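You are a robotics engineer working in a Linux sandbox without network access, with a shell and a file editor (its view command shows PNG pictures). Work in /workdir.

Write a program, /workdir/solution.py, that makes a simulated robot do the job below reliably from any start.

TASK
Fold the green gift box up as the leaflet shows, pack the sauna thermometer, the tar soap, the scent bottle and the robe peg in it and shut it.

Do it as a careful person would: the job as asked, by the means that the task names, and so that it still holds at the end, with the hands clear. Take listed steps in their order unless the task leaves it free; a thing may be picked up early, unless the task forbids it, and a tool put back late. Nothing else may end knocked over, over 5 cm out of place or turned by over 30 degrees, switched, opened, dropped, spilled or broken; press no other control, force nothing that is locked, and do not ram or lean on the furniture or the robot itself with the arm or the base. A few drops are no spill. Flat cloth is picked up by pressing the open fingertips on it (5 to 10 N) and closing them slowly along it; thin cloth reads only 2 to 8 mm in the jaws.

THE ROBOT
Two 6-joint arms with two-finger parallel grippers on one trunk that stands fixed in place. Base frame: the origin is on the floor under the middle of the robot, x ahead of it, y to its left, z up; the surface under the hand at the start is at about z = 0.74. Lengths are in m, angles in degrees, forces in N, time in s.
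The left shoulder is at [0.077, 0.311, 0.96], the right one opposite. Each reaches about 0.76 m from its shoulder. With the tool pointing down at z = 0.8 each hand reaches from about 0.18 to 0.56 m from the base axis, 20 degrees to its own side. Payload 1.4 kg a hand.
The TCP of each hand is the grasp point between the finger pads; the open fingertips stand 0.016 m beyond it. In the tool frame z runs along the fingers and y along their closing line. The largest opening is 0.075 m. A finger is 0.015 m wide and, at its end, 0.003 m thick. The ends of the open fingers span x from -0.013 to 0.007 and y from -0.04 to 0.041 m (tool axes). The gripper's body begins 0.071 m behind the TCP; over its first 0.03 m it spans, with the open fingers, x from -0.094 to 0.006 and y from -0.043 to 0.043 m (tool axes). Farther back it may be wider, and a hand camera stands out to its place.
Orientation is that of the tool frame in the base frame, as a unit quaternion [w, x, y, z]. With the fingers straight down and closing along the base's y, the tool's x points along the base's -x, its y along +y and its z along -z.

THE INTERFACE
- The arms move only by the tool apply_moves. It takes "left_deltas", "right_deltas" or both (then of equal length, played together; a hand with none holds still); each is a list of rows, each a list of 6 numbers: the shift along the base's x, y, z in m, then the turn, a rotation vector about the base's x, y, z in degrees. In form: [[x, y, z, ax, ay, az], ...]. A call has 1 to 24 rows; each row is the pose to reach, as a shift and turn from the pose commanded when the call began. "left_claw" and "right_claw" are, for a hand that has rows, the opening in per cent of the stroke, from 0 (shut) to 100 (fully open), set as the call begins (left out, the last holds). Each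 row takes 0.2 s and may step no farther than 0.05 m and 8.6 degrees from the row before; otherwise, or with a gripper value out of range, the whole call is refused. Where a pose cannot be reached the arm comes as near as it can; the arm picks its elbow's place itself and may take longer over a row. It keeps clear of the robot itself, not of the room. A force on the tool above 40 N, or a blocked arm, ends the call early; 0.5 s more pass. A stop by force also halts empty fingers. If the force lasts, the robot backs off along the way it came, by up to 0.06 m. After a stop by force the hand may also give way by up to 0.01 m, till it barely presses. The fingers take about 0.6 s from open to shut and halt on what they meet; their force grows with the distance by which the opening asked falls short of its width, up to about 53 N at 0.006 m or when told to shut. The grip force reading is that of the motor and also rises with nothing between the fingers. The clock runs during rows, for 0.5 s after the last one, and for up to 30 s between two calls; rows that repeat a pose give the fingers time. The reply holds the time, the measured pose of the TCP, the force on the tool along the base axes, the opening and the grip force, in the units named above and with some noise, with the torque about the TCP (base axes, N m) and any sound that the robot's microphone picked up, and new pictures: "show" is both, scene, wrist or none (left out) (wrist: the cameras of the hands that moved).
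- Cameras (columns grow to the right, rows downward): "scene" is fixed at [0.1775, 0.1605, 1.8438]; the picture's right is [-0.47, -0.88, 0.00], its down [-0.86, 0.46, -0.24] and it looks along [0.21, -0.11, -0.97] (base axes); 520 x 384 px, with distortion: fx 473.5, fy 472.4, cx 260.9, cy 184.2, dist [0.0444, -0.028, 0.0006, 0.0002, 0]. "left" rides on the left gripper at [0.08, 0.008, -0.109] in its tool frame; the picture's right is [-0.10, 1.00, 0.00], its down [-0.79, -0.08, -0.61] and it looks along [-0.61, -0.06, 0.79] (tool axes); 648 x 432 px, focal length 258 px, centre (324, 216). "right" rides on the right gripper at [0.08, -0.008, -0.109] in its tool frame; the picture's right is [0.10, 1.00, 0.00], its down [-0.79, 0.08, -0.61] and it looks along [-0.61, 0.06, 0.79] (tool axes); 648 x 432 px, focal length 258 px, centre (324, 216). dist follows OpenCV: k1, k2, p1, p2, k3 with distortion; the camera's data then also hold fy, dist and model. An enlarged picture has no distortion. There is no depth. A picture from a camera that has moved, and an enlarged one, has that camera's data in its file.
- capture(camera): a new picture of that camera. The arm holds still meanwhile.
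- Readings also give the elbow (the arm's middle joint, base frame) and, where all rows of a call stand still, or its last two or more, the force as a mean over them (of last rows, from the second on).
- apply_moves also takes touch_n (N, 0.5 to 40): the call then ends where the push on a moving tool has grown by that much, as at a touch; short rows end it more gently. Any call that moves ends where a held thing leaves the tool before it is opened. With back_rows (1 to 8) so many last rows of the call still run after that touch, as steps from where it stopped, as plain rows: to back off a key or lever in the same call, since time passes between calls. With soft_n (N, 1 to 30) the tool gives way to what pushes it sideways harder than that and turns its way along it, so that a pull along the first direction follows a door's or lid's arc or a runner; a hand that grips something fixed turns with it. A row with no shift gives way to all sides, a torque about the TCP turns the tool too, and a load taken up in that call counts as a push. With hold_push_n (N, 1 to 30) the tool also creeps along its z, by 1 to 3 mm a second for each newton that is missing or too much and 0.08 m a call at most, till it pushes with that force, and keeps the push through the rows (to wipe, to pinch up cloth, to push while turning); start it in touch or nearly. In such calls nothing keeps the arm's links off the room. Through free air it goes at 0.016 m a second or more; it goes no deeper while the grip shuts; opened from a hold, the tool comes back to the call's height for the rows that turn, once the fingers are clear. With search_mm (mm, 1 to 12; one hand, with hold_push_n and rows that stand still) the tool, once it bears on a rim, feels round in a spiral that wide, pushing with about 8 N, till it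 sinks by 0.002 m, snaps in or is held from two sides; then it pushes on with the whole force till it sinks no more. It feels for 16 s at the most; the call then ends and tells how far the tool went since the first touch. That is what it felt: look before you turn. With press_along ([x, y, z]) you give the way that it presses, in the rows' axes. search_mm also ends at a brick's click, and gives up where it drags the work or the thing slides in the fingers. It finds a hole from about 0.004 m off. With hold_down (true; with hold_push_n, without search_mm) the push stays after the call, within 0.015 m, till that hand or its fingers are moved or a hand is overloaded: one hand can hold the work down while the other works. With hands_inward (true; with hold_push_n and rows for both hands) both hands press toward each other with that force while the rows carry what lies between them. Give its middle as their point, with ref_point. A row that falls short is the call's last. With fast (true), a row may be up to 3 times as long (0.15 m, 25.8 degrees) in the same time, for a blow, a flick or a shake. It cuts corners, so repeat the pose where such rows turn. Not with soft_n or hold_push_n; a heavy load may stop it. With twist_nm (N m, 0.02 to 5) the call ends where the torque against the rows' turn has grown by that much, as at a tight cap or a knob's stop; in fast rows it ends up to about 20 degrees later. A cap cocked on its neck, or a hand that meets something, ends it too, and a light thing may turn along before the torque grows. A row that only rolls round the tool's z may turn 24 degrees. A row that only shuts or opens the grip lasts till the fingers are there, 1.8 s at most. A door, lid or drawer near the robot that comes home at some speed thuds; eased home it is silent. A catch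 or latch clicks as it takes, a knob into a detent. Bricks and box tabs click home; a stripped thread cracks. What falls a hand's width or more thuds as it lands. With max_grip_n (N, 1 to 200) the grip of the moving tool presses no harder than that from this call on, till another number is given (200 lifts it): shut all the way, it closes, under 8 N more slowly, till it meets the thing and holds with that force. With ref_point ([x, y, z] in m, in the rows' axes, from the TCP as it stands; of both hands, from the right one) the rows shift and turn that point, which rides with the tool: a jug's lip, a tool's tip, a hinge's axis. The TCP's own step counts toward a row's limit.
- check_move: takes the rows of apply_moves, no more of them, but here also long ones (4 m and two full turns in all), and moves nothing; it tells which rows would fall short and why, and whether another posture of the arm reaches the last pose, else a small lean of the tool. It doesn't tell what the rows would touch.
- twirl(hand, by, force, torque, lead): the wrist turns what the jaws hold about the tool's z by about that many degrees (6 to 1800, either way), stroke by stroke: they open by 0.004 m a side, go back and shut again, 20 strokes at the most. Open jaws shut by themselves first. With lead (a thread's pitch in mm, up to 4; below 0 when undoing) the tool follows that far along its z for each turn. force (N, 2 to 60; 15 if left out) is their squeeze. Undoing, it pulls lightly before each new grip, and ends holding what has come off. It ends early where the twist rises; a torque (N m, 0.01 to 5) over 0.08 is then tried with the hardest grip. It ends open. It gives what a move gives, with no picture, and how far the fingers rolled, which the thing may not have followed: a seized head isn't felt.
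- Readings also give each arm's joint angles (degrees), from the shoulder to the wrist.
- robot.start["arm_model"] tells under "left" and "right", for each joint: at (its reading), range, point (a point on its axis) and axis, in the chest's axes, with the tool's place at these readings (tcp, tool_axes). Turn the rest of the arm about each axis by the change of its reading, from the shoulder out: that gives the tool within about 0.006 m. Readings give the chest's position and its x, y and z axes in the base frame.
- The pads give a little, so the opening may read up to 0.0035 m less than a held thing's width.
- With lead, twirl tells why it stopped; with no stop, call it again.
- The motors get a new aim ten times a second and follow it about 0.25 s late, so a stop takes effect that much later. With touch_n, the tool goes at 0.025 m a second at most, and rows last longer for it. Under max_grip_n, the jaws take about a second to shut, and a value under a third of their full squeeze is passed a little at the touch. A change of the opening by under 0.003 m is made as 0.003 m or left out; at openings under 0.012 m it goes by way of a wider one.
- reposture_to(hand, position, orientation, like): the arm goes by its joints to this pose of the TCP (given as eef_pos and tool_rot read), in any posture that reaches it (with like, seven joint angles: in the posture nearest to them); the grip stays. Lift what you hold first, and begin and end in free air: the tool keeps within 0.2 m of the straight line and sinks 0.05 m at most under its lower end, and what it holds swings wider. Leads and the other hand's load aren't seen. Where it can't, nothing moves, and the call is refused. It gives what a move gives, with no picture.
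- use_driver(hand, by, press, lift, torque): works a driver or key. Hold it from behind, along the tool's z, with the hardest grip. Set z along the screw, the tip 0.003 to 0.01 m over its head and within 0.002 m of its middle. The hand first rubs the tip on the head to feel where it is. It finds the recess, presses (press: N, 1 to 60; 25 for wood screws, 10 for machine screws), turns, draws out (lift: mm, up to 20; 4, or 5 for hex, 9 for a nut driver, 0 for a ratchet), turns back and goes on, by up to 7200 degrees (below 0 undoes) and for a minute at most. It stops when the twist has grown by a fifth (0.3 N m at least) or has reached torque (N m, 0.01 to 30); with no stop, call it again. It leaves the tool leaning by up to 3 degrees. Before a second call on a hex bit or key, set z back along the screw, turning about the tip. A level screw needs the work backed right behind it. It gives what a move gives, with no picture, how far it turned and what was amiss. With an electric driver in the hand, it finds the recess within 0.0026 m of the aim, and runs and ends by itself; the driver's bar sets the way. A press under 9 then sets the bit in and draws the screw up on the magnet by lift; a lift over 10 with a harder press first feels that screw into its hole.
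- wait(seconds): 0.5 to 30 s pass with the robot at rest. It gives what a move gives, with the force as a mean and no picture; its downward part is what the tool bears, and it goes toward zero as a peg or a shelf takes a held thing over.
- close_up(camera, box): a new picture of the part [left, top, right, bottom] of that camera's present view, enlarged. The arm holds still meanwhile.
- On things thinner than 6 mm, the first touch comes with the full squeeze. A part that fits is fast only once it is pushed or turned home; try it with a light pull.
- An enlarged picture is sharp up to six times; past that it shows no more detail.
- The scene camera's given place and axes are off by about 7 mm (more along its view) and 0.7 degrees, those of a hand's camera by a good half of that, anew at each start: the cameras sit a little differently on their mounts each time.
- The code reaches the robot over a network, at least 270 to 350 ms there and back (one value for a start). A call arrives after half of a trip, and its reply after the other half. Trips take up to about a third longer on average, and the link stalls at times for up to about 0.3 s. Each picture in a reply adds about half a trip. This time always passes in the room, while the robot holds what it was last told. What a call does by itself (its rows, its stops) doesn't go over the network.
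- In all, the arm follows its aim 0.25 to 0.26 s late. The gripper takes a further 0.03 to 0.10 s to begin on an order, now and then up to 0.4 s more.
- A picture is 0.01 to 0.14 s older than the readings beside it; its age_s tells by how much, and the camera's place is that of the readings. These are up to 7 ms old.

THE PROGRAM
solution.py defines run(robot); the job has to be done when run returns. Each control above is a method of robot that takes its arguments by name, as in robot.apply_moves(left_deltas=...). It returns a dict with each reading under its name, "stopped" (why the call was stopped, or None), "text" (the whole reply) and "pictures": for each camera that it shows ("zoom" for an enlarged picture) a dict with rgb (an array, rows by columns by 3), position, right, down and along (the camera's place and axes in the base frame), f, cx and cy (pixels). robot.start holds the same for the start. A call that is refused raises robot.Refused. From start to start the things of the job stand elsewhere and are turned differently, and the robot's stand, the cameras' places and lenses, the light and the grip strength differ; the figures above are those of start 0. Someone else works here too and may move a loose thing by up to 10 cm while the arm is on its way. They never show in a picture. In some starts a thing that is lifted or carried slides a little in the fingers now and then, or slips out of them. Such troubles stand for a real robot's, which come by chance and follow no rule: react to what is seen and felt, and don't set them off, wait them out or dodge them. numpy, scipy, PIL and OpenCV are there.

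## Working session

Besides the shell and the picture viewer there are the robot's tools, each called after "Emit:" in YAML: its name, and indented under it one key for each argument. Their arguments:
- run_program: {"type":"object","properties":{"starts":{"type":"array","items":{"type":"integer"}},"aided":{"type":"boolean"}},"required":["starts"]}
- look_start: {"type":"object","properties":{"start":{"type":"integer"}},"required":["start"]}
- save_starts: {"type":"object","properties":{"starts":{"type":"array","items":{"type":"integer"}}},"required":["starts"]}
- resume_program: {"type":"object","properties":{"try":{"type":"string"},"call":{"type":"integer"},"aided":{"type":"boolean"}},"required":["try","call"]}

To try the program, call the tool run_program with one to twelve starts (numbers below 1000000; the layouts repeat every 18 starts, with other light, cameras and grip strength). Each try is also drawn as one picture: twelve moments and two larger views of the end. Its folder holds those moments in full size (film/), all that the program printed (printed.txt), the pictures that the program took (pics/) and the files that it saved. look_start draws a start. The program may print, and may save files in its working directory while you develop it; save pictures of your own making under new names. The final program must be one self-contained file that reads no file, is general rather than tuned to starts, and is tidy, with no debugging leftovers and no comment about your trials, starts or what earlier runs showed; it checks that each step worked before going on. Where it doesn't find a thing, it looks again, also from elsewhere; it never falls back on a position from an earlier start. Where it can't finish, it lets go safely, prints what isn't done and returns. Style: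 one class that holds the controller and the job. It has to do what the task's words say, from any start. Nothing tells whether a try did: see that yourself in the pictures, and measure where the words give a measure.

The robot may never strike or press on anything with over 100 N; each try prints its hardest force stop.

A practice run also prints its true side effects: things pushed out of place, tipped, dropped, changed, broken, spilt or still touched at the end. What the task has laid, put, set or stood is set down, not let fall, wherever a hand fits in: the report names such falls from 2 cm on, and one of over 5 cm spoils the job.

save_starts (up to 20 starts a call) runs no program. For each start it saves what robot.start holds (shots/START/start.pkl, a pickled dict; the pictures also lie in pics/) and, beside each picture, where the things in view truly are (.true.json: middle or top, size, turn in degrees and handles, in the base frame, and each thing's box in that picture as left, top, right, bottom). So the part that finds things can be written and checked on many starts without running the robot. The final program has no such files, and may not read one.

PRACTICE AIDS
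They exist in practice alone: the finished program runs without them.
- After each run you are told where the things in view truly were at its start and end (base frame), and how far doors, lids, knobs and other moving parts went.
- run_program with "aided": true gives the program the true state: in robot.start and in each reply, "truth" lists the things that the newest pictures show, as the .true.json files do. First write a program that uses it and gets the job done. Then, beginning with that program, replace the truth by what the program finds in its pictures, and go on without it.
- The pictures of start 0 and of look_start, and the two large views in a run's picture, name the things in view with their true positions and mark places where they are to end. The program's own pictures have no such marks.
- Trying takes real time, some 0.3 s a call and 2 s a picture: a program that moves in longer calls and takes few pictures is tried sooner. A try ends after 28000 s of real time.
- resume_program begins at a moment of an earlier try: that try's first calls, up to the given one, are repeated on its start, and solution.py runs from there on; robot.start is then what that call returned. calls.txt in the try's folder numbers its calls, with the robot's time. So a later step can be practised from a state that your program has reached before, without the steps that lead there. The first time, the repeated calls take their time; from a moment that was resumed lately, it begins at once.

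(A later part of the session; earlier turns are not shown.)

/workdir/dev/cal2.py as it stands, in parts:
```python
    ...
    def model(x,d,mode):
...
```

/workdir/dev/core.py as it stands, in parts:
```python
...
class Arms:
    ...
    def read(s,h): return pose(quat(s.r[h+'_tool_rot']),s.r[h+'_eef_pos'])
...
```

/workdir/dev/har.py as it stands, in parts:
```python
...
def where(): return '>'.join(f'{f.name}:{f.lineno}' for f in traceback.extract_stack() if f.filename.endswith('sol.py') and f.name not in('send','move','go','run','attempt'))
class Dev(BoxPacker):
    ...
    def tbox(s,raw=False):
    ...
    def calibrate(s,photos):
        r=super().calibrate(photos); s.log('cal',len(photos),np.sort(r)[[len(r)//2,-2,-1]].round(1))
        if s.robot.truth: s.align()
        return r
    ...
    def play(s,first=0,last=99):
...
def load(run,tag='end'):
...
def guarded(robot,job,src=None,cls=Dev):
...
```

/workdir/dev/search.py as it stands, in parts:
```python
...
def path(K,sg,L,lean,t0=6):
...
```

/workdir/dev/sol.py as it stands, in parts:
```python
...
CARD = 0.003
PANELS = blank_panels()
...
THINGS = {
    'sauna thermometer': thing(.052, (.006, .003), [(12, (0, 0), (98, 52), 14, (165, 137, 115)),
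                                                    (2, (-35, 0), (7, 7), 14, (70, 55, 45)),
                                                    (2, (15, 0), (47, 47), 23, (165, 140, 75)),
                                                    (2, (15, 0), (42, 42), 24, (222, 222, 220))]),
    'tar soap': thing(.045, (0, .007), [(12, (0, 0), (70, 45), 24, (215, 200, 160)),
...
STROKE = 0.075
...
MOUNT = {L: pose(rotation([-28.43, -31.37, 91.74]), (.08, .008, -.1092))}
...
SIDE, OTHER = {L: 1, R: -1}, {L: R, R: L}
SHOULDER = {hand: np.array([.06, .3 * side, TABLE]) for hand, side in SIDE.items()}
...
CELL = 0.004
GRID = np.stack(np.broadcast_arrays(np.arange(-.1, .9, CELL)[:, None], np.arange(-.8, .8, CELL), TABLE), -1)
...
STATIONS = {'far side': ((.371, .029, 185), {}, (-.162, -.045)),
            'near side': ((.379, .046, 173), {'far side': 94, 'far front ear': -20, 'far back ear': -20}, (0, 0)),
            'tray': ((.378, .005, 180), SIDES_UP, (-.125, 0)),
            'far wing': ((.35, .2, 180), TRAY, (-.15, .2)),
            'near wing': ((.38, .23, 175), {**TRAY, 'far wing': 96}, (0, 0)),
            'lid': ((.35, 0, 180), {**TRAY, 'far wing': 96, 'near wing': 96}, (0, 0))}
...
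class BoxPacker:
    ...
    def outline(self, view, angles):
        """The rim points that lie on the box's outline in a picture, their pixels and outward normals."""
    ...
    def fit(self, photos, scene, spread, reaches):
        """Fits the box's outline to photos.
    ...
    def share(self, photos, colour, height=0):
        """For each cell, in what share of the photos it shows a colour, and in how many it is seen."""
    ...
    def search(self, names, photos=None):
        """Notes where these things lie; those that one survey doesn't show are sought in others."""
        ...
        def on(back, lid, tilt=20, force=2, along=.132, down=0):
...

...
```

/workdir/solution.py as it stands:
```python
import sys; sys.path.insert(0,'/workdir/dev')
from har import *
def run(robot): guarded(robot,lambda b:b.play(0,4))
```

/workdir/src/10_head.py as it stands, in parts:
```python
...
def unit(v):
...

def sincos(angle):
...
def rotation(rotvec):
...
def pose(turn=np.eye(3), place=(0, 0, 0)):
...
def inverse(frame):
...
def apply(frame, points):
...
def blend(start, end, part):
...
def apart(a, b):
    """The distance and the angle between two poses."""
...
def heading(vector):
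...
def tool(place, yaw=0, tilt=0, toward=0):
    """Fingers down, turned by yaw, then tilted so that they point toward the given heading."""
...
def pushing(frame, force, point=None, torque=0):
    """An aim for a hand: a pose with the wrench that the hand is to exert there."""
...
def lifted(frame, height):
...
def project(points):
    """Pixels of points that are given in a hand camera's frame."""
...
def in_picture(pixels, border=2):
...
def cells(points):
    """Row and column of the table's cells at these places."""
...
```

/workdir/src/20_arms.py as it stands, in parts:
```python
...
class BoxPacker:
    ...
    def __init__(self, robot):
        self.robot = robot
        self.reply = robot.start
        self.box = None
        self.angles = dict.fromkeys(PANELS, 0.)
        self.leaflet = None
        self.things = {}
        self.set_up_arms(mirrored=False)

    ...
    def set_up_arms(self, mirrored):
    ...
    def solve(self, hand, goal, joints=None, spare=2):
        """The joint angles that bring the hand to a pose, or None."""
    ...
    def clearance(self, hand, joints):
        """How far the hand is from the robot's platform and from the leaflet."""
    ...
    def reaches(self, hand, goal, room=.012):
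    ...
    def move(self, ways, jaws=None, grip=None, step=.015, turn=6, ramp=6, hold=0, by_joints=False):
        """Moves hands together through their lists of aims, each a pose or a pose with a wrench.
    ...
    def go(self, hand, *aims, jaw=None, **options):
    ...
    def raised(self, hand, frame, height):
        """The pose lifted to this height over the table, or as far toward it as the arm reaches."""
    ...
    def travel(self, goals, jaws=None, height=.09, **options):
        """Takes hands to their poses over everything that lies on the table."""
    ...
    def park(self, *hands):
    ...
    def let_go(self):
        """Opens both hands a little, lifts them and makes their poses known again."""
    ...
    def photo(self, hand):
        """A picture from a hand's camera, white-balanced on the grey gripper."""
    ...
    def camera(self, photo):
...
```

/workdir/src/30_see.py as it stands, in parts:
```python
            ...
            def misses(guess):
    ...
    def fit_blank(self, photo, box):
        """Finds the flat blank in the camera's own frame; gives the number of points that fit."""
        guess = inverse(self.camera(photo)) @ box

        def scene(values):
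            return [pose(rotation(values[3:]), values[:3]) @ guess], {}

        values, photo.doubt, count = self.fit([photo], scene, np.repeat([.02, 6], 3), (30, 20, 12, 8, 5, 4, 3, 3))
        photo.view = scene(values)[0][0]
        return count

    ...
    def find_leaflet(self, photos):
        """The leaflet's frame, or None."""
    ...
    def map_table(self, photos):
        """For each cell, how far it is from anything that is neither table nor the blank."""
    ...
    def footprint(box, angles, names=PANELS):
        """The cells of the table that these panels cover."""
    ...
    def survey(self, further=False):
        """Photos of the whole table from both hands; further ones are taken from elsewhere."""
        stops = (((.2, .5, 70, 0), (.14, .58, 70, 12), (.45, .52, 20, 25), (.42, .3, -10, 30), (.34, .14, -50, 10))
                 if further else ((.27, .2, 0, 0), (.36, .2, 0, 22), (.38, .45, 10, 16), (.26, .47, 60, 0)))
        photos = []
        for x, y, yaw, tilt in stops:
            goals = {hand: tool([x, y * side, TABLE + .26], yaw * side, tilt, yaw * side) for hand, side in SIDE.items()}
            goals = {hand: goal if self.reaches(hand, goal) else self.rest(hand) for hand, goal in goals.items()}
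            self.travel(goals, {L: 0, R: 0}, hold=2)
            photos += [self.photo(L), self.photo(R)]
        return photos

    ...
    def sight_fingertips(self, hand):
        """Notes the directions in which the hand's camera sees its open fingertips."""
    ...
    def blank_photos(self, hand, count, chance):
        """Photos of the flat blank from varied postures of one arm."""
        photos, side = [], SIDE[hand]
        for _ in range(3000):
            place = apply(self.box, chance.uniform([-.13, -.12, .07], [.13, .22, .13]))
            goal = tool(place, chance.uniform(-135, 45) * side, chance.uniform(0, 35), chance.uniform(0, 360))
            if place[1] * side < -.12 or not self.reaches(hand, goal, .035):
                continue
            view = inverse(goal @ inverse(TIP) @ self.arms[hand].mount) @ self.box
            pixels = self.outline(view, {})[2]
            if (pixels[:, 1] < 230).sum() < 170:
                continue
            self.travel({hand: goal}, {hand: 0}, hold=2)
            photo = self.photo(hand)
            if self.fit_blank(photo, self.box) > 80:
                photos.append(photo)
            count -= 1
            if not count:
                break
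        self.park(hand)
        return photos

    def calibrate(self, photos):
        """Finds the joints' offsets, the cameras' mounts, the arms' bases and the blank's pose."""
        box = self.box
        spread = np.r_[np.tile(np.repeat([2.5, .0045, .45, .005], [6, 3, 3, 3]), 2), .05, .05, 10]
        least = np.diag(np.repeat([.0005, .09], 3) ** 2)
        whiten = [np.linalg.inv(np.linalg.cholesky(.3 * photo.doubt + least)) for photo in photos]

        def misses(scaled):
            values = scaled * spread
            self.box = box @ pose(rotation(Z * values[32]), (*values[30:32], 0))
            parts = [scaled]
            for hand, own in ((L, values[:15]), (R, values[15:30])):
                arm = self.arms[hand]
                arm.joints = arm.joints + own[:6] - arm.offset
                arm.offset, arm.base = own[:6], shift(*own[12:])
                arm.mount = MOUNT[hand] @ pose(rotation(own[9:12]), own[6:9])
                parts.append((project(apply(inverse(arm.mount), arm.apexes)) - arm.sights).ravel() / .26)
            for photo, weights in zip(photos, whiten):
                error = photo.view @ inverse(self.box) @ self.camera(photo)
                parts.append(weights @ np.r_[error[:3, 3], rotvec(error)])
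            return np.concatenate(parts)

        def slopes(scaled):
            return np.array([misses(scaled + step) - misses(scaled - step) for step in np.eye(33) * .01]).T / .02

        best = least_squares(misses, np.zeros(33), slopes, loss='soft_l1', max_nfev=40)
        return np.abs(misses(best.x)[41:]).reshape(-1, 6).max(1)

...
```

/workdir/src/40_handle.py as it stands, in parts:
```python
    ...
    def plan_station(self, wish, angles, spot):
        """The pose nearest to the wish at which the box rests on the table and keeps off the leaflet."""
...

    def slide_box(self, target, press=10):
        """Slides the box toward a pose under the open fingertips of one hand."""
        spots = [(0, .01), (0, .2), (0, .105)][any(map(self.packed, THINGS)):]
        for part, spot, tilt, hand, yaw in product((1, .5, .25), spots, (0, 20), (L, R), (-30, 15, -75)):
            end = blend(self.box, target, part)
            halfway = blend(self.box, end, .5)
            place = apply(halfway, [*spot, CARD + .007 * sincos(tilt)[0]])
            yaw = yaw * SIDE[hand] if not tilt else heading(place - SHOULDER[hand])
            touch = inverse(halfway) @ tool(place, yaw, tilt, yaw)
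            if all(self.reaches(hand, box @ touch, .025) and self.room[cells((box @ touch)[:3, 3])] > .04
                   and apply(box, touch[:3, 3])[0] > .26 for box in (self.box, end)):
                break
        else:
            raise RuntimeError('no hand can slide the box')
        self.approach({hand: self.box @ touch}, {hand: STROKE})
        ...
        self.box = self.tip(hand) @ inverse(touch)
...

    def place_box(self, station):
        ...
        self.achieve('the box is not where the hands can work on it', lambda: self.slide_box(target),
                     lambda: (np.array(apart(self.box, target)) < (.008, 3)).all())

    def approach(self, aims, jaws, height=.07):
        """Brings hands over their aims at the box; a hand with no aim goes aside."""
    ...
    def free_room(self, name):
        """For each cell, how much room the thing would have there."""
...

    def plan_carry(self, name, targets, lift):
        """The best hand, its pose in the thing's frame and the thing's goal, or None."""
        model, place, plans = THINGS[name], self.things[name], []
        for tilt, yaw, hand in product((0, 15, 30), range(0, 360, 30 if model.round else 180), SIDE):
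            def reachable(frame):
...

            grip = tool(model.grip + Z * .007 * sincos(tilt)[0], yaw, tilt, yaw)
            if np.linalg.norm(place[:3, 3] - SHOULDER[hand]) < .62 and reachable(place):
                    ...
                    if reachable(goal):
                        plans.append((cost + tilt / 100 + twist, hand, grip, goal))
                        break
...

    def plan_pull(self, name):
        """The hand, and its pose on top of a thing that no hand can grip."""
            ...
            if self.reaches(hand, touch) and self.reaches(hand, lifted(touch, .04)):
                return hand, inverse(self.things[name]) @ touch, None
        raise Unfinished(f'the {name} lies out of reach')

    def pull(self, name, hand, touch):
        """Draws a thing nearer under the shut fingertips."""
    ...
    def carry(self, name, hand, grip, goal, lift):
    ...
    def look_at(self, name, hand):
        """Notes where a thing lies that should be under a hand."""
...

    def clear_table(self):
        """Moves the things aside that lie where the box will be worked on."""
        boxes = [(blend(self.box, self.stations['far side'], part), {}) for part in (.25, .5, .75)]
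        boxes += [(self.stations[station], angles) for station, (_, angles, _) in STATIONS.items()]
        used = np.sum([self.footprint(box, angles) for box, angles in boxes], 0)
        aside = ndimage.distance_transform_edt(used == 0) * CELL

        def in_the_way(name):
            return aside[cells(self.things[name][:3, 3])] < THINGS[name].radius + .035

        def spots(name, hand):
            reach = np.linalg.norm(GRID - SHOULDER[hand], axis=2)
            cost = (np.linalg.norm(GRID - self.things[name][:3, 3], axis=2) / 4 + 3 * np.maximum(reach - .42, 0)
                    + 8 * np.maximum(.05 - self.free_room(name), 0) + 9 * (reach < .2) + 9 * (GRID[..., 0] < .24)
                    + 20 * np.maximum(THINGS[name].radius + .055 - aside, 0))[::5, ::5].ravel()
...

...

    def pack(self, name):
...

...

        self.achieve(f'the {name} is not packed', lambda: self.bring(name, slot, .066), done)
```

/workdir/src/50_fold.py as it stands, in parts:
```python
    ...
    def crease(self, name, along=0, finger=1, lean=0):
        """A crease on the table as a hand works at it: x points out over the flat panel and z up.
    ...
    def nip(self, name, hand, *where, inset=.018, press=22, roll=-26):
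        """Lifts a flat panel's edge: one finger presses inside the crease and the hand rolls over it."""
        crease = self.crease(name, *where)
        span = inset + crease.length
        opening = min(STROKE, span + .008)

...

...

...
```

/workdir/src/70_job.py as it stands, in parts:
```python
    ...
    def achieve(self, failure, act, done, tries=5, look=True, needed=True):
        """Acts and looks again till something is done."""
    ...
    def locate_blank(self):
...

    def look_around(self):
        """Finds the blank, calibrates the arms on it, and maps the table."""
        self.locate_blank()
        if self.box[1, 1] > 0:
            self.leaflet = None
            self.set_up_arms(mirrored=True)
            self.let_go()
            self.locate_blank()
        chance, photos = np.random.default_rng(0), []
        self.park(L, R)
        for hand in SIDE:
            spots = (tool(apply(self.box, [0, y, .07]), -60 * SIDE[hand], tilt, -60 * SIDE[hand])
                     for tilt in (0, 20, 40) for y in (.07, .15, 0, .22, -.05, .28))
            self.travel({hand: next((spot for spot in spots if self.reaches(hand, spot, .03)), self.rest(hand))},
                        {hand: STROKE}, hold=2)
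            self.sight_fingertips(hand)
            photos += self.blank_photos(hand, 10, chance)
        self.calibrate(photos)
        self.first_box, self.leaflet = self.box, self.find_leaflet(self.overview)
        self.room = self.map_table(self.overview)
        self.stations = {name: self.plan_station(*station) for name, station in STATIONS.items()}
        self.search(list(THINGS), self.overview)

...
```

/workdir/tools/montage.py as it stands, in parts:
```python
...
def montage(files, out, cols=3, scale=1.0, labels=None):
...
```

```bash
cd /workdir && cat tools/montage.py tools/last.sh dev/mk.py; cat > /tmp/v.py <<'E'
import sys; sys.path.insert(0,'/workdir/dev')
from har import *
b,S=load('080_start3')
print(len(S))
for i,x in enumerate(S[:45]): print(i,x.hand,x.where[-60:],x.n)
E
python3 /tmp/v.py | tail -18
```

```text
import sys
from PIL import Image, ImageDraw
def montage(files, out, cols=3, scale=1.0, labels=None):
    ims=[Image.open(f).convert('RGB') if isinstance(f,str) else f for f in files]
    ims=[i.resize((int(i.width*scale),int(i.height*scale)),Image.LANCZOS) for i in ims]
    w=max(i.width for i in ims);h=max(i.height for i in ims)
    rows=(len(ims)+cols-1)//cols
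    M=Image.new('RGB',(w*cols,h*rows))
    for k,i in enumerate(ims):
        M.paste(i,((k%cols)*w,(k//cols)*h))
        lab = labels[k] if labels else (files[k][-34:] if isinstance(files[k],str) else str(k))
        ImageDraw.Draw(M).text(((k%cols)*w+3,(k//cols)*h+3),lab,fill=(255,0,0))
    M.save(out)
if __name__=='__main__':
    montage(sys.argv[4:],sys.argv[1],int(sys.argv[2]),float(sys.argv[3]))
#!/bin/bash
# montage of the last run's pictures: last.sh pattern cols scale
d=$(ls -d /workdir/runs/*/ | tail -1)
python3 /workdir/tools/montage.py /workdir/view/a.png ${2:-3} ${3:-1} $(ls $d/pics/*${1:-zoom}*.png | grep -v 000_ | tail -${4:-12})
"""mk.py [final]: joins src/*.py into dev/sol.py (and solution.py if final)"""
import glob,sys
s=''.join(open(f).read() for f in sorted(glob.glob('/workdir/src/*.py')))
open('/workdir/dev/sol.py','w').write(s)
if len(sys.argv)>1: open('/workdir/solution.py','w').write(s)
27 right look_around:1470>blank_photos:808 60
28 right able:1099>achieve:1433><lambda>:1099>bring:1059>look_at:1073 63
29 right able:1099>achieve:1433><lambda>:1099>bring:1069>look_at:1073 73
30 right able:1099>achieve:1433><lambda>:1099>bring:1059>look_at:1073 75
31 right able:1099>achieve:1433><lambda>:1099>bring:1069>look_at:1073 85
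32 left able:1099>achieve:1433><lambda>:1099>bring:1059>look_at:1073 87
33 left able:1099>achieve:1433><lambda>:1099>bring:1069>look_at:1073 97
34 right able:1099>achieve:1433><lambda>:1099>bring:1059>look_at:1073 100
35 left ><lambda>:1099>bring:1059>look_at:1075>search:911>survey:752 103
36 right ><lambda>:1099>bring:1059>look_at:1075>search:911>survey:752 104
37 left ><lambda>:1099>bring:1059>look_at:1075>search:911>survey:752 106
38 right ><lambda>:1099>bring:1059>look_at:1075>search:911>survey:752 107
39 left ><lambda>:1099>bring:1059>look_at:1075>search:911>survey:752 109
40 right ><lambda>:1099>bring:1059>look_at:1075>search:911>survey:752 110
41 left ><lambda>:1099>bring:1059>look_at:1075>search:911>survey:752 112
42 right ><lambda>:1099>bring:1059>look_at:1075>search:911>survey:752 113
43 right able:1099>achieve:1433><lambda>:1099>bring:1069>look_at:1073 119
44 left ><lambda>:1099>bring:1069>look_at:1075>search:911>survey:752 122
```

```bash
cd /workdir && cat > /tmp/v.py <<'E'
import sys; sys.path.insert(0,'/workdir/dev'); sys.path.insert(0,'/workdir/tools')
from har import *
from montage import montage
from PIL import Image
b,S=load('080_start3')
ims=[];lab=[]
for i,x in enumerate(S[8:28]):
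    im=x.rgb.clip(0,255).astype(np.uint8).copy()
    view=inverse(x.cam)@x.box
    px=b.outline(view,{})[2]
    for p in px: cv2.circle(im,tuple(p.astype(int)),1,(255,0,0),-1)
    arm=b.arms[x.hand]
    # refit with the uncalibrated guess
    guess=view
    def scene(v): return [pose(rotation(v[3:]),v[:3])@guess],{}
    v,_,c=b.fit([x],scene,np.repeat([.02,6],3),(30,20,12,8,5,4,3,3))
    for p in b.outline(scene(v)[0][0],{})[2]: cv2.circle(im,tuple(p.astype(int)),1,(0,0,255),-1)
    ims.append(Image.fromarray(im)); lab.append(f'{i} {x.hand} {c}')
montage(ims,'view/a.png',5,.5,lab)
E
python3 /tmp/v.py
```

```text
(no output)
```

View /workdir/view/a.png

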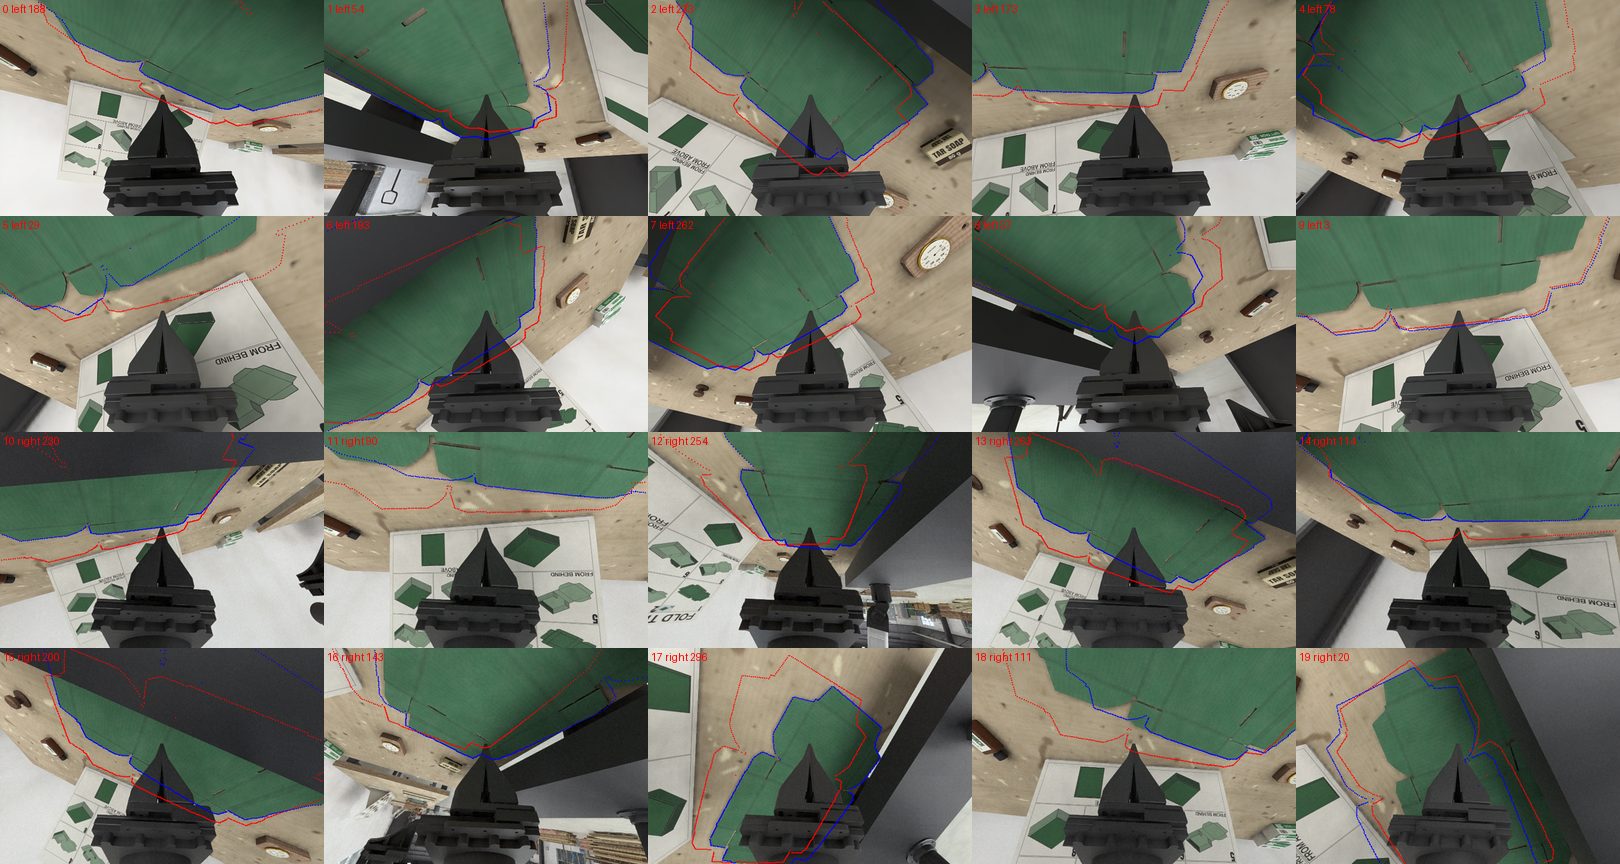

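```bash
cd /workdir && cat > /tmp/v.py <<'E'
import sys; sys.path.insert(0,'/workdir/dev'); sys.path.insert(0,'/workdir/tools')
from har import *
from montage import montage
from PIL import Image
b,S=load('080_start17')
ims=[];lab=[]
t=S[-1].truth['sauna thermometer']; print(t['centre'],t['yaw'],b.room[cells(np.array(t['centre']))])
for i,x in enumerate(S):
    if 'survey' not in x.where: continue
    cam=b.camera(x); p=project(apply(inverse(cam),np.array(t['centre'])+Z*.02))
    if x.hand==L and in_picture(p,-30):
        im=x.rgb.clip(0,255).astype(np.uint8).copy(); cv2.circle(im,tuple(p.astype(int)),25,(255,0,0),1)
        ims.append(Image.fromarray(im)); lab.append(f'{i} {x.hand}')
ims=ims[:5]+[Image.fromarray(cv2.resize((b.room*1500).clip(0,255).astype(np.uint8)[::-1,::-1],(648,405))).convert('RGB')]; lab=lab[:5]+['room']
montage(ims,'view/a.png',3,.7,lab)
b,S=load('080_start3')
T=b.things['tar soap']; m=THINGS['tar soap']
for tilt in (0,-15,-25,15):
  for yaw in (0,180):
    g=T@tool(m.grip,yaw,tilt,yaw); q=b.solve(L,g,spare=5)
    print(tilt,yaw,None if q is None else (q.round(),round(b.clearance(L,q),3)))
E
python3 /tmp/v.py
```

```text
[0.057, 0.525, 0.752] 85.0 0.0
0 0 None
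0 180 (array([-13.,  19., 140.,  21.,  90., -25.]), np.float64(0.009))
-15 0 None
-15 180 (array([-10.,  32., 125.,  37.,  95., -20.]), np.float64(0.046))
-25 0 None
-25 180 (array([ -8.,  41., 115.,  48.,  98., -18.]), np.float64(0.071))
15 0 None
15 180 (array([-19.,   8., 154.,   5.,  82., -30.]), np.float64(-0.021))
```

View /workdir/view/a.png

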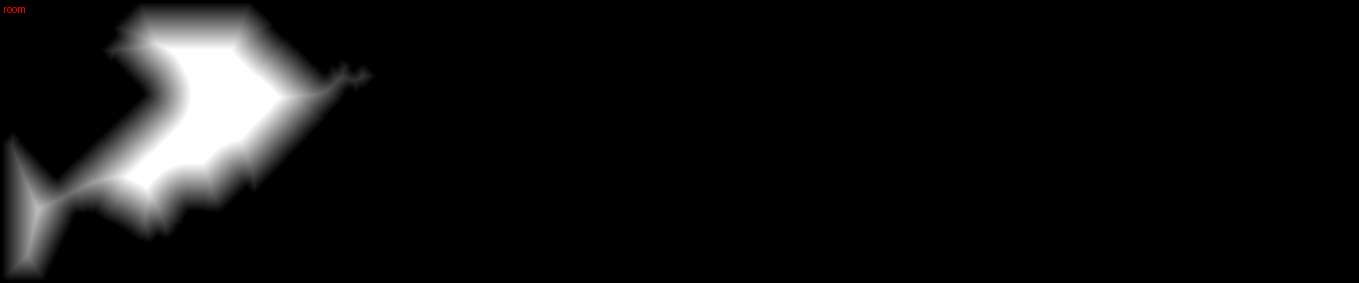

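```bash
cd /workdir && cat > /tmp/ed.py <<'E'
import re
def sub(f,a,b,n=1):
    s=open('/workdir/src/'+f).read(); assert s.count(a)>=1,(f,a[:60]); open('/workdir/src/'+f,'w').write(s.replace(a,b) if n==0 else s.replace(a,b,n))
def method(f,name,new):
    s=open('/workdir/src/'+f).read()
    m=re.search(r'^(    @\w+\n)?    def '+name+r'\(.*?(?=^\n    (@|def |# ---)|\Z)',s,re.S|re.M); assert m,name
    new=new.strip('\n')+'\n' if new.strip() else ''
    rest=s[m.end():]
    if not new and rest.startswith('\n'): rest=rest[1:]
    open('/workdir/src/'+f,'w').write(s[:m.start()]+new+rest)
E
cp /tmp/ed.py dev/ed.py; cat > /tmp/e1.py <<'E'
import sys; sys.path.insert(0,'/workdir/dev')
from ed import *
method('40_handle.py','slide_box','''
    def plan_slide(self, hand, end):
        """A pose in the box frame at which a hand can slide the box to its end pose, or None."""
        halfway = blend(self.box, end, .5)
        rows = (.21, .25, .17) if hand == R else () if any(map(self.packed, THINGS)) else (-.04,)
        for tilt, x, y in product((0, 20) if self.creased else (0, 20, 35), (0, -.04, .04), rows):
            place = apply(halfway, [x, y, CARD + .007 * sincos(tilt)[0]])
            yaw = heading(place - SHOULDER[hand])
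            touch = inverse(halfway) @ tool(place, yaw, tilt, yaw)
            if all(self.reaches(hand, box @ touch, .025) and self.room[cells((box @ touch)[:3, 3])] > .015
                   for box in (self.box, end)):
                return touch
        return None

    def slide_box(self, target, press=5):
        """Slides the box toward a pose under the shut fingertips, of both hands if they reach."""
        for hands, part in product(((L, R), (L,), (R,)), (1, .5, .25)):
            end = blend(self.box, target, part)
            touches = {hand: self.plan_slide(hand, end) for hand in hands}
            if all(touch is not None for touch in touches.values()):
                break
        else:
            raise RuntimeError('no hand can slide the box')
        starts = {hand: self.box @ touch for hand, touch in touches.items()}
        self.approach(starts, dict.fromkeys(hands, 0))
        self.move({hand: [lifted(start, .004), pushing(start, -Z * press)] for hand, start in starts.items()},
                  step=.02, ramp=3)
        ways = {}
        for hand, start in starts.items():
            aim = end @ touches[hand]
            force = press * (.3 * unit(aim[:3, 3] - start[:3, 3] + Z * .002) * [1, 1, 0] - Z)
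            ways[hand] = [pushing(blend(self.box, end, part) @ touches[hand], force) for part in (0, .25, .5, .75, 1)]
        self.box = end
        self.move(ways, step=.01, turn=3, hold=1)
        self.move({hand: [pushing(end @ touch, -Z * press), end @ touch, self.raised(hand, end @ touch, .07)]
                   for hand, touch in touches.items()}, step=.02)
''')
sub('40_handle.py',"""lambda: (np.array(apart(self.box, target)) < (.008, 3)).all())""","""lambda: (np.array(apart(self.box, target)) < (.008, 3)).all(), needed=False)""")
sub('40_handle.py',"def plan_carry(self, name, targets, lift):","def plan_carry(self, name, targets, lift, tilts):")
sub('40_handle.py',"product((0, 15, 30), range","product(tilts, range")
sub('40_handle.py',"grip = tool(model.grip + Z * .007 * sincos(tilt)[0], yaw, tilt, yaw)","grip = tool(model.grip + Z * .007 * abs(sincos(tilt)[0]), yaw, tilt, yaw)")
sub('40_handle.py',"cost + tilt / 100 + twist, hand, grip, goal))","cost + abs(tilt) / 100 + twist, hand, grip, goal, lift))")
sub('40_handle.py','''"""The best hand, its pose in the thing's frame and the thing's goal, or None."""''','''"""The best hand, its pose in the thing's frame, the thing's goal and the lift, or None."""''')
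sub('40_handle.py',"return hand, inverse(self.things[name]) @ touch, None","return hand, inverse(self.things[name]) @ touch, None, 0")
method('40_handle.py','bring','''
    def parking(self, name, hand):
        """Free spots off the box's way for a thing: the cost, the place and the hand's yaw there."""
        reach = np.linalg.norm(GRID - SHOULDER[hand], axis=2)
        cost = (np.linalg.norm(GRID - self.things[name][:3, 3], axis=2) / 4 + 3 * np.maximum(reach - .42, 0)
                + 8 * np.maximum(.05 - self.free_room(name), 0) + 9 * (reach < .27)
                + 9 * ((GRID[..., 0] < .29) & (np.abs(GRID[..., 1]) < .53))
                + 20 * np.maximum(THINGS[name].radius + .055 - self.aside, 0))[::5, ::5].ravel()
        places = GRID[::5, ::5].reshape(-1, 3)
        return [(cost[index], places[index], heading(places[index] - SHOULDER[hand])) for index in np.argsort(cost)[:25]]

    def bring(self, name, slot=None):
        """Takes a thing to its slot, else to a free spot, else draws it nearer; it is looked at before and after."""
        for _ in range(4):
            place = self.things[name]
            hand, grip, goal, lift = (slot and self.plan_carry(name, slot, .066, (0, 15))
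                                      or self.plan_carry(name, cache(partial(self.parking, name)), .042, (0, -15, 15, 30))
                                      or self.plan_pull(name))
            self.travel({hand: self.raised(hand, place @ grip, .09), OTHER[hand]: self.rest(OTHER[hand])},
                        {hand: STROKE}, hold=2)
            self.look_at(name, hand)
            if (np.array(apart(place, self.things[name])) < (.02, 15)).all():
                break
        else:
            raise RuntimeError(f'the {name} is seen in another place each time')
        if goal is None:
            self.pull(name, hand, self.things[name] @ grip)
        else:
            self.carry(name, hand, grip, goal, lift)
        self.go(hand, self.raised(hand, self.goal(hand), .12), jaw=STROKE, hold=2)
        self.look_at(name, hand)
''')
method('40_handle.py','clear_table','''
    def clear_table(self):
        """Moves the things aside that lie where the box will be worked on."""
        boxes = [(blend(self.box, self.stations['far side'], part), {}) for part in (.25, .5, .75)]
        boxes += [(self.stations[station], angles) for station, (_, angles, _) in STATIONS.items()]
        used = np.sum([self.footprint(box, angles) for box, angles in boxes], 0)
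        self.aside = ndimage.distance_transform_edt(used == 0) * CELL

        def margin(name):
            return self.aside[cells(self.things[name][:3, 3])] - THINGS[name].radius

        for name in sorted(THINGS, key=margin, reverse=True):
            self.achieve(f'the {name} is in the way', lambda: self.bring(name), lambda: margin(name) > .035, look=False)
''')
sub('40_handle.py',"self.bring(name, slot, .066)","self.bring(name, slot)")
sub('20_arms.py',"        self.leaflet = None\n","        self.creased = set()\n        self.leaflet = None\n")
sub('30_see.py',"(.14, .58, 70, 12)","(.14, .54, 115, 0)")
sub('30_see.py',"(30, 20, 12, 8, 5, 4, 3, 3)","(60, 45, 30, 20, 12, 8, 5, 3, 3)")
sub('30_see.py',"""            photo = self.photo(hand)
            if self.fit_blank(photo, self.box) > 80:
                photos.append(photo)
            count -= 1
            if not count:
                break
""","""            photos.append(self.photo(hand))
            if len(photos) == count:
                break
""")
sub('30_see.py','''pose."""
        box = self.box
''','''pose.

        Gives how many of the photos then agree.
        """
        box = self.box
        photos = [photo for photo in photos if self.fit_blank(photo, box) > 80]
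''')
sub('30_see.py',"return np.abs(misses(best.x)[41:]).reshape(-1, 6).max(1)","self.last_errors = np.abs(misses(best.x)[41:]).reshape(-1, 6).max(1)\n        return (self.last_errors < 10).sum()")
method('70_job.py','look_around','''
    def look_around(self):
        """Finds the blank, calibrates the arms on it, and maps the table."""
        self.locate_blank()
        if self.box[1, 1] > 0:
            self.leaflet = None
            self.set_up_arms(mirrored=True)
            self.let_go()
            self.locate_blank()
        chance = np.random.default_rng(0)
        for last in (False, False, True):
            self.park(L, R)
            photos = [photo for hand in SIDE for photo in self.blank_photos(hand, 10, chance)]
            self.calibrate(photos)
            if self.calibrate(photos) >= 17 or last:
                break
            self.locate_blank()
        self.first_box, self.leaflet = self.box, self.find_leaflet(self.overview)
        self.room = self.map_table(self.overview)
        self.stations = {name: self.plan_station(*station) for name, station in STATIONS.items()}
        self.search(list(THINGS), self.overview)
''')
sub('30_see.py',"""        photos, side = [], SIDE[hand]
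""","""        photos, side = [], SIDE[hand]
        spots = (tool(apply(self.box, [0, y, .07]), -60 * side, tilt, -60 * side)
                 for tilt in (0, 20, 40) for y in (.07, .15, 0, .22, -.05, .28))
        self.travel({hand: next((spot for spot in spots if self.reaches(hand, spot, .03)), self.rest(hand))},
                    {hand: STROKE}, hold=2)
        self.sight_fingertips(hand)
""")
sub('50_fold.py',"""        crease = self.crease(name, *where)
        span""","""        crease = self.crease(name, *where)
        self.creased |= {name} | {other for other, panel in PANELS.items() if panel.parent == name}
        span""")
E
python3 /tmp/e1.py && sed -i "s/r=super().calibrate(photos); s.log('cal',len(photos),np.sort(r)\[\[len(r)\/\/2,-2,-1\]\].round(1))/r=super().calibrate(photos); e=np.sort(s.last_errors); s.log('cal',len(e),r,e[[len(e)\/\/2,-2,-1]].round(1))/" dev/har.py && grep -n "'cal'" dev/har.py && python3 dev/mk.py && cat > /tmp/v.py <<'E'
import sys; sys.path.insert(0,'/workdir/dev')
from har import *
b,S=load('080_start3'); b.log=print; b.align=lambda:0; b.robot=SimpleNamespace(truth={})
b.box=S[8].box
for h,a in b.arms.items(): a.offset=np.zeros(6); a.base=np.eye(4); a.mount=MOUNT[h]
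t=time.time(); b.calibrate(S[8:28]); b.calibrate(S[8:28]); print(time.time()-t, b.box[:3,3],heading(b.box[:,0]),S[8].tbox[:3,3],heading(S[8].tbox[:,0]))
b,S=load('080_start17')
for k,v in b.stations.items(): print(k,v[:2,3],heading(v[:,0])%360)
E
python3 /tmp/v.py
```

```text
76:        r=super().calibrate(photos); e=np.sort(s.last_errors); s.log('cal',len(e),r,e[[len(e)//2,-2,-1]].round(1))
cal 15 10 [  3.   90.5 129.6]
cal 20 20 [2.9 4.5 5.1]
6.30893349647522 [0.279  0.0679 0.74  ] 171.85783605904882 [0.2828 0.0646 0.74  ] 171.43724548992452
far side [0.386 0.009] 188.0
near side [ 0.389 -0.024] 176.0
tray [ 0.388 -0.015] 180.0
far wing [0.35 0.2 ] 180.0
near wing [0.38 0.23] 175.0
lid [ 0.38 -0.02] 180.0
```

```bash
cd /workdir && cat > /tmp/v.py <<'E'
import sys; sys.path.insert(0,'/workdir/dev')
from har import *
b,S=load('080_start17')
print(b.leaflet[:3,3],heading(b.leaflet[:,1])-90)
r0=b.map_table(b.overview[:8]); r1=b.room
sh,v=b.share(b.overview[:8],'table')
ims=[]
for r in (r0*1500,r1*1500,sh*255):
    im=cv2.cvtColor(r.clip(0,255).astype(np.uint8),cv2.COLOR_GRAY2BGR); 
    m=b.footprint(b.stations['near side'],{}); im[(m>0)&(cv2.erode(m,np.ones((3,3)))==0)]=(0,0,255)
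    m=b.footprint(b.first_box,{}); im[(m>0)&(cv2.erode(m,np.ones((3,3)))==0)]=(0,255,0)
    ims.append(im[::-1,::-1])
cv2.imwrite('view/a.png',np.hstack(ims))
E
python3 /tmp/v.py
```

```text
[0.416 0.444 0.74 ] 43.5
```

View /workdir/view/a.png

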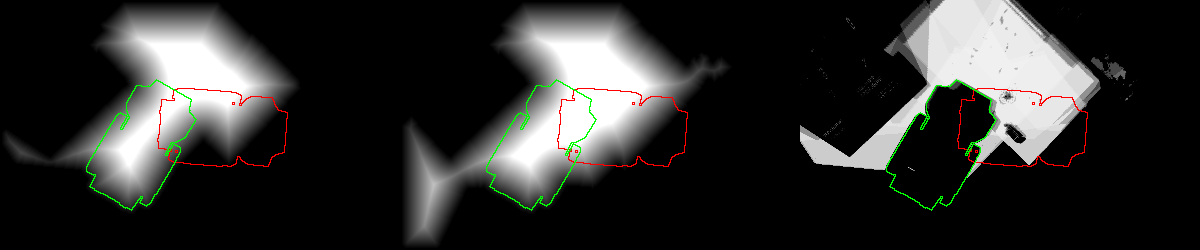

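```bash
cd /workdir && cat > /tmp/e1.py <<'E'
import sys; sys.path.insert(0,'/workdir/dev')
from ed import *
sub('70_job.py',"""            self.calibrate(photos)
            if self.calibrate(photos) >= 17 or last:
""","""            agreeing = [self.calibrate(photos) for _ in range(3)]
            if agreeing[-1] >= 17 or last:
""")
sub('70_job.py',"""        self.room = self.map_table(self.overview)
        self.stations = {name: self.plan_station(*station) for name, station in STATIONS.items()}
        self.search(list(THINGS), self.overview)
""","""        survey, self.overview = self.overview, self.overview + photos
        self.room = self.map_table(self.overview)
        self.search(list(THINGS), survey)
        self.stations = {name: self.plan_station(*station) for name, station in STATIONS.items()}
""")
E
python3 /tmp/e1.py; python3 dev/mk.py; cat > /tmp/v.py <<'E'
import sys; sys.path.insert(0,'/workdir/dev')
from har import *
for run in ('080_start17','080_start3'):
  b,S=load(run)
  b.room=b.map_table(S[:28])
  for k,v in STATIONS.items(): v=b.plan_station(*v); print(k,v[:2,3],round(heading(v[:,0])%360),end='; ')
  print()
E
python3 /tmp/v.py; cat > solution.py <<'E'
import sys; sys.path.insert(0,'/workdir/dev')
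from har import *
def run(robot): guarded(robot,lambda b:b.play(0,9))
E
```

```text
far side [0.371 0.029] 185; near side [0.379 0.046] 173; tray [0.378 0.015] 180; far wing [0.35 0.2 ] 180; near wing [0.38 0.23] 175; lid [0.355 0.03 ] 180; 
far side [ 0.341 -0.011] 188; near side [0.364 0.056] 176; tray [0.373 0.005] 180; far wing [0.35 0.2 ] 180; near wing [0.375 0.23 ] 175; lid [0.35 0.  ] 180; 
```

Emit:
run_program:
  starts: [0,3]
  aided: true

```text
start 0: the program ran to its end; ended at 220 s after 86 calls; force stops 0; side effects: none; picture: runs/081_start0/film.png
truly, at the start (base frame, m): green gift box middle [0.347, 0.009, 0.741], turned -166.0 degrees; sauna thermometer middle [0.52, 0.206, 0.752], turned 115.0 degrees; green gift box inside top [0.348, 0.008, 0.743], turned -166.0 degrees; tar soap middle [0.466, 0.365, 0.752], turned -55.0 degrees; scent bottle middle [0.255, -0.38, 0.752], turned -120.0 degrees; robe peg middle [0.385, -0.379, 0.755], turned 104.0 degrees; green gift box lid middle [0.396, -0.191, 0.741], turned to 0.0 degrees (shut 90.0, open 0.0); green gift box right lid wing middle [0.285, -0.222, 0.741], turned to 0.0 degrees (shut 90.0, open 0.0); green gift box back wall middle [0.372, -0.094, 0.741], turned to -0.0 degrees (shut 90.0, open 0.0); green gift box right back ear middle [0.25, -0.123, 0.741], turned to 0.0 degrees (shut 90.0, open 0.0); green gift box lid flap middle [0.419, -0.284, 0.741], turned to 0.0 degrees (shut 90.0, open 0.0); green gift box left lid wing middle [0.509, -0.167, 0.741], turned to 0.0 degrees (shut 90.0, open 0.0); green gift box left back ear middle [0.494, -0.063, 0.741], turned to 0.0 degrees (shut 90.0, open 0.0); green gift box right side middle [0.225, -0.021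, 0.741], turned to 0.0 degrees (shut 90.0, open 0.0); green gift box left side middle [0.469, 0.039, 0.741], turned to 0.0 degrees (shut 90.0, open 0.0); green gift box front wall middle [0.322, 0.112, 0.741], turned to -0.0 degrees (shut 90.0, open 0.0)
truly, at the end (base frame, m): green gift box middle [0.347, 0.009, 0.741], turned -166.0 degrees; sauna thermometer middle [0.52, 0.206, 0.752], turned 115.0 degrees; green gift box inside top [0.348, 0.008, 0.743], turned -166.0 degrees; tar soap middle [0.466, 0.365, 0.752], turned -55.0 degrees; scent bottle middle [0.191, -0.311, 0.752], turned -126.0 degrees; robe peg middle [0.388, -0.411, 0.755], turned 113.0 degrees; green gift box right lid wing middle [0.285, -0.222, 0.741], turned to 0.0 degrees (shut 90.0, open 0.0); green gift box lid flap middle [0.419, -0.284, 0.741], turned to 0.0 degrees (shut 90.0, open 0.0); green gift box lid middle [0.396, -0.191, 0.741], turned to 0.0 degrees (shut 90.0, open 0.0); green gift box right back ear middle [0.25, -0.123, 0.741], turned to 0.0 degrees (shut 90.0, open 0.0); green gift box back wall middle [0.372, -0.094, 0.741], turned to -0.0 degrees (shut 90.0, open 0.0); green gift box inner wall middle [0.309, 0.165, 0.741], turned to -0.0 degrees (shut 90.0, open 0.0); green gift box left lid wing middle [0.509, -0.167, 0.741], turned to 0.0 degrees (shut 90.0, open 0.0); green gift box wall top middle [0.316, 0.139, 0.741], turned to -0.0 degrees (shut 90.0, open 0.0); green gift box right side middle [0.225, -0.021, 0.741], turned to 0.0 degrees (shut 90.0, open 0.0); green gift box front wall middle [0.322, 0.112, 0.741], turned to -0.0 degrees (shut 90.0, open 0.0)
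truly, parts that move: green gift box lid turns from 90 (shut) to 0 (open) degrees: 0 at the start, 0 to 0 on the way, 0 at the end; green gift box right lid wing turns from 90 (shut) to 0 (open) degrees: 0 at the start, 0 to 0 on the way, 0 at the end; green gift box back wall turns from 90 (shut) to 0 (open) degrees: -0 at the start, -0 to -0 on the way, -0 at the end; green gift box right back ear turns from 90 (shut) to 0 (open) degrees: 0 at the start, 0 to 0 on the way, 0 at the end; green gift box lid flap turns from 90 (shut) to 0 (open) degrees: 0 at the start, 0 to 0 on the way, 0 at the end; green gift box left lid wing turns from 90 (shut) to 0 (open) degrees: 0 at the start, 0 to 0 on the way, 0 at the end; green gift box left back ear turns from 90 (shut) to 0 (open) degrees: 0 at the start, 0 to 0 on the way, 0 at the end; green gift box right side turns from 90 (shut) to 0 (open) degrees: 0 at the start, 0 to 0 on the way, 0 at the end
da: self.bring(name), lambda: margin(name) > .035, look=False)
                                                      ~~~~~~~~~~^^^^^^
  File "/workdir/dev/sol.py", line 1089, in bring
    or self.plan_pull(name))
       ~~~~~~~~~~~~~~^^^^^^
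  File "/workdir/dev/sol.py", line 1040, in plan_pull
    raise Unfinished(f'the {name} lies out of reach')
sol.Unfinished: the scent bottle lies out of reach

start 3: the program ran to its end; ended at 674 s after 317 calls; force stops 0; side effects: none; picture: runs/081_start3/film.png
truly, at the start (base frame, m): green gift box middle [0.283, 0.065, 0.741], turned 171.0 degrees; sauna thermometer middle [0.444, 0.355, 0.752], turned -81.0 degrees; green gift box inside top [0.283, 0.063, 0.743], turned 171.0 degrees; tar soap middle [0.264, 0.345, 0.752], turned 167.0 degrees; scent bottle middle [0.508, -0.36, 0.752], turned 28.0 degrees; robe peg middle [0.347, -0.393, 0.755], turned -178.0 degrees; green gift box front wall middle [0.299, 0.169, 0.741], turned to -0.0 degrees (shut 90.0, open 0.0); green gift box wall top middle [0.303, 0.196, 0.741], turned to -0.0 degrees (shut 90.0, open 0.0); green gift box inner wall middle [0.307, 0.223, 0.741], turned to -0.0 degrees (shut 90.0, open 0.0); green gift box left front ear middle [0.423, 0.152, 0.741], turned to -0.0 degrees (shut 90.0, open 0.0); green gift box left side middle [0.407, 0.046, 0.741], turned to 0.0 degrees (shut 90.0, open 0.0); green gift box right front ear middle [0.175, 0.19, 0.741], turned to -0.0 degrees (shut 90.0, open 0.0); green gift box right side middle [0.159, 0.083, 0.741], turned to 0.0 degrees (shut 90.0, open 0.0); green gift box back wall middle [0.267, -0.04, 0.741], turned to -0.0 degrees (shut 90.0, open 0.0); green gift box left back ear middle [0.391, -0.058, 0.741], turned to 0.0 degrees (shut 90.0, open 0.0); green gift box lid flap middle [0.238, -0.234, 0.741], turned to 0.0 degrees (shut 90.0, open 0.0)
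truly, at the end (base frame, m): green gift box middle [0.356, 0.048, 0.742], turned -179.0 degrees; sauna thermometer middle [0.445, 0.409, 0.752], turned -163.0 degrees; green gift box inside top [0.356, 0.047, 0.743], turned -179.0 degrees; tar soap middle [0.311, 0.472, 0.752], turned -142.0 degrees; scent bottle middle [0.36, -0.577, 0.752], turned -44.0 degrees; green gift box wall top middle [0.354, 0.181, 0.742], turned to 0.0 degrees (shut 90.0, open 0.0); green gift box inner wall middle [0.354, 0.208, 0.742], turned to 0.0 degrees (shut 90.0, open 0.0); green gift box front wall middle [0.355, 0.154, 0.742], turned to 0.0 degrees (shut 90.0, open 0.0); green gift box lid flap middle [0.361, -0.254, 0.742], turned to 0.2 degrees (shut 90.0, open 0.0); green gift box lid middle [0.359, -0.158, 0.741], turned to 0.0 degrees (shut 90.0, open 0.0); green gift box left front ear middle [0.473, 0.152, 0.766], turned to -34.7 degrees (shut 90.0, open 0.0); green gift box right front ear middle [0.229, 0.154, 0.742], turned to 0.0 degrees (shut 90.0, open 0.0); green gift box right lid wing middle [0.244, -0.163, 0.742], turned to 0.2 degrees (shut 90.0, open 0.0); green gift box left lid wing middle [0.475, -0.159, 0.742], turned to 0.2 degrees (shut 90.0, open 0.0); green gift box left side middle [0.458, 0.05, 0.766], turned to 90.4 degrees (shut 90.0, open 0.0); green gift box back wall middle [0.358, -0.057, 0.742], turned to -0.0 degrees (shut 90.0, open 0.0)
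truly, parts that move: green gift box front wall turns from 90 (shut) to 0 (open) degrees: -0 at the start, -0 to 0.1 on the way, 0 at the end; green gift box wall top turns from 90 (shut) to 0 (open) degrees: -0 at the start, -0 to -0 on the way, 0 at the end; green gift box inner wall turns from 90 (shut) to 0 (open) degrees: -0 at the start, -0 to -0 on the way, 0 at the end; green gift box left front ear turns from 90 (shut) to 0 (open) degrees: -0 at the start, -76 to -0 on the way, -34.7 at the end; green gift box left side turns from 90 (shut) to 0 (open) degrees: 0 at the start, 0 to 160.2 on the way, 90.4 at the end; green gift box right front ear turns from 90 (shut) to 0 (open) degrees: -0 at the start, -0 to -0 on the way, 0 at the end; green gift box right side turns from 90 (shut) to 0 (open) degrees: 0 at the start, 0 to 0.2 on the way, 0.2 at the end; green gift box back wall turns from 90 (shut) to 0 (open) degrees: -0 at the start, -0 to 0.1 on the way, -0 at the end
              ~~~~^^
  File "/workdir/dev/sol.py", line 1252, in fold_edge
    self.achieve(f'the {name} is not folded up', fold, lambda: self.angles[name] >= low, tries=9)
    ~~~~~~~~~~~~^^^^^^^^^^^^^^^^^^^^^^^^^^^^^^^^^^^^^^^^^^^^^^^^^^^^^^^^^^^^^^^^^^^^^^^^^^^^^^^^^
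  File "/workdir/dev/sol.py", line 1464, in achieve
    raise Unfinished(failure)
sol.Unfinished: the near side is not folded up
```

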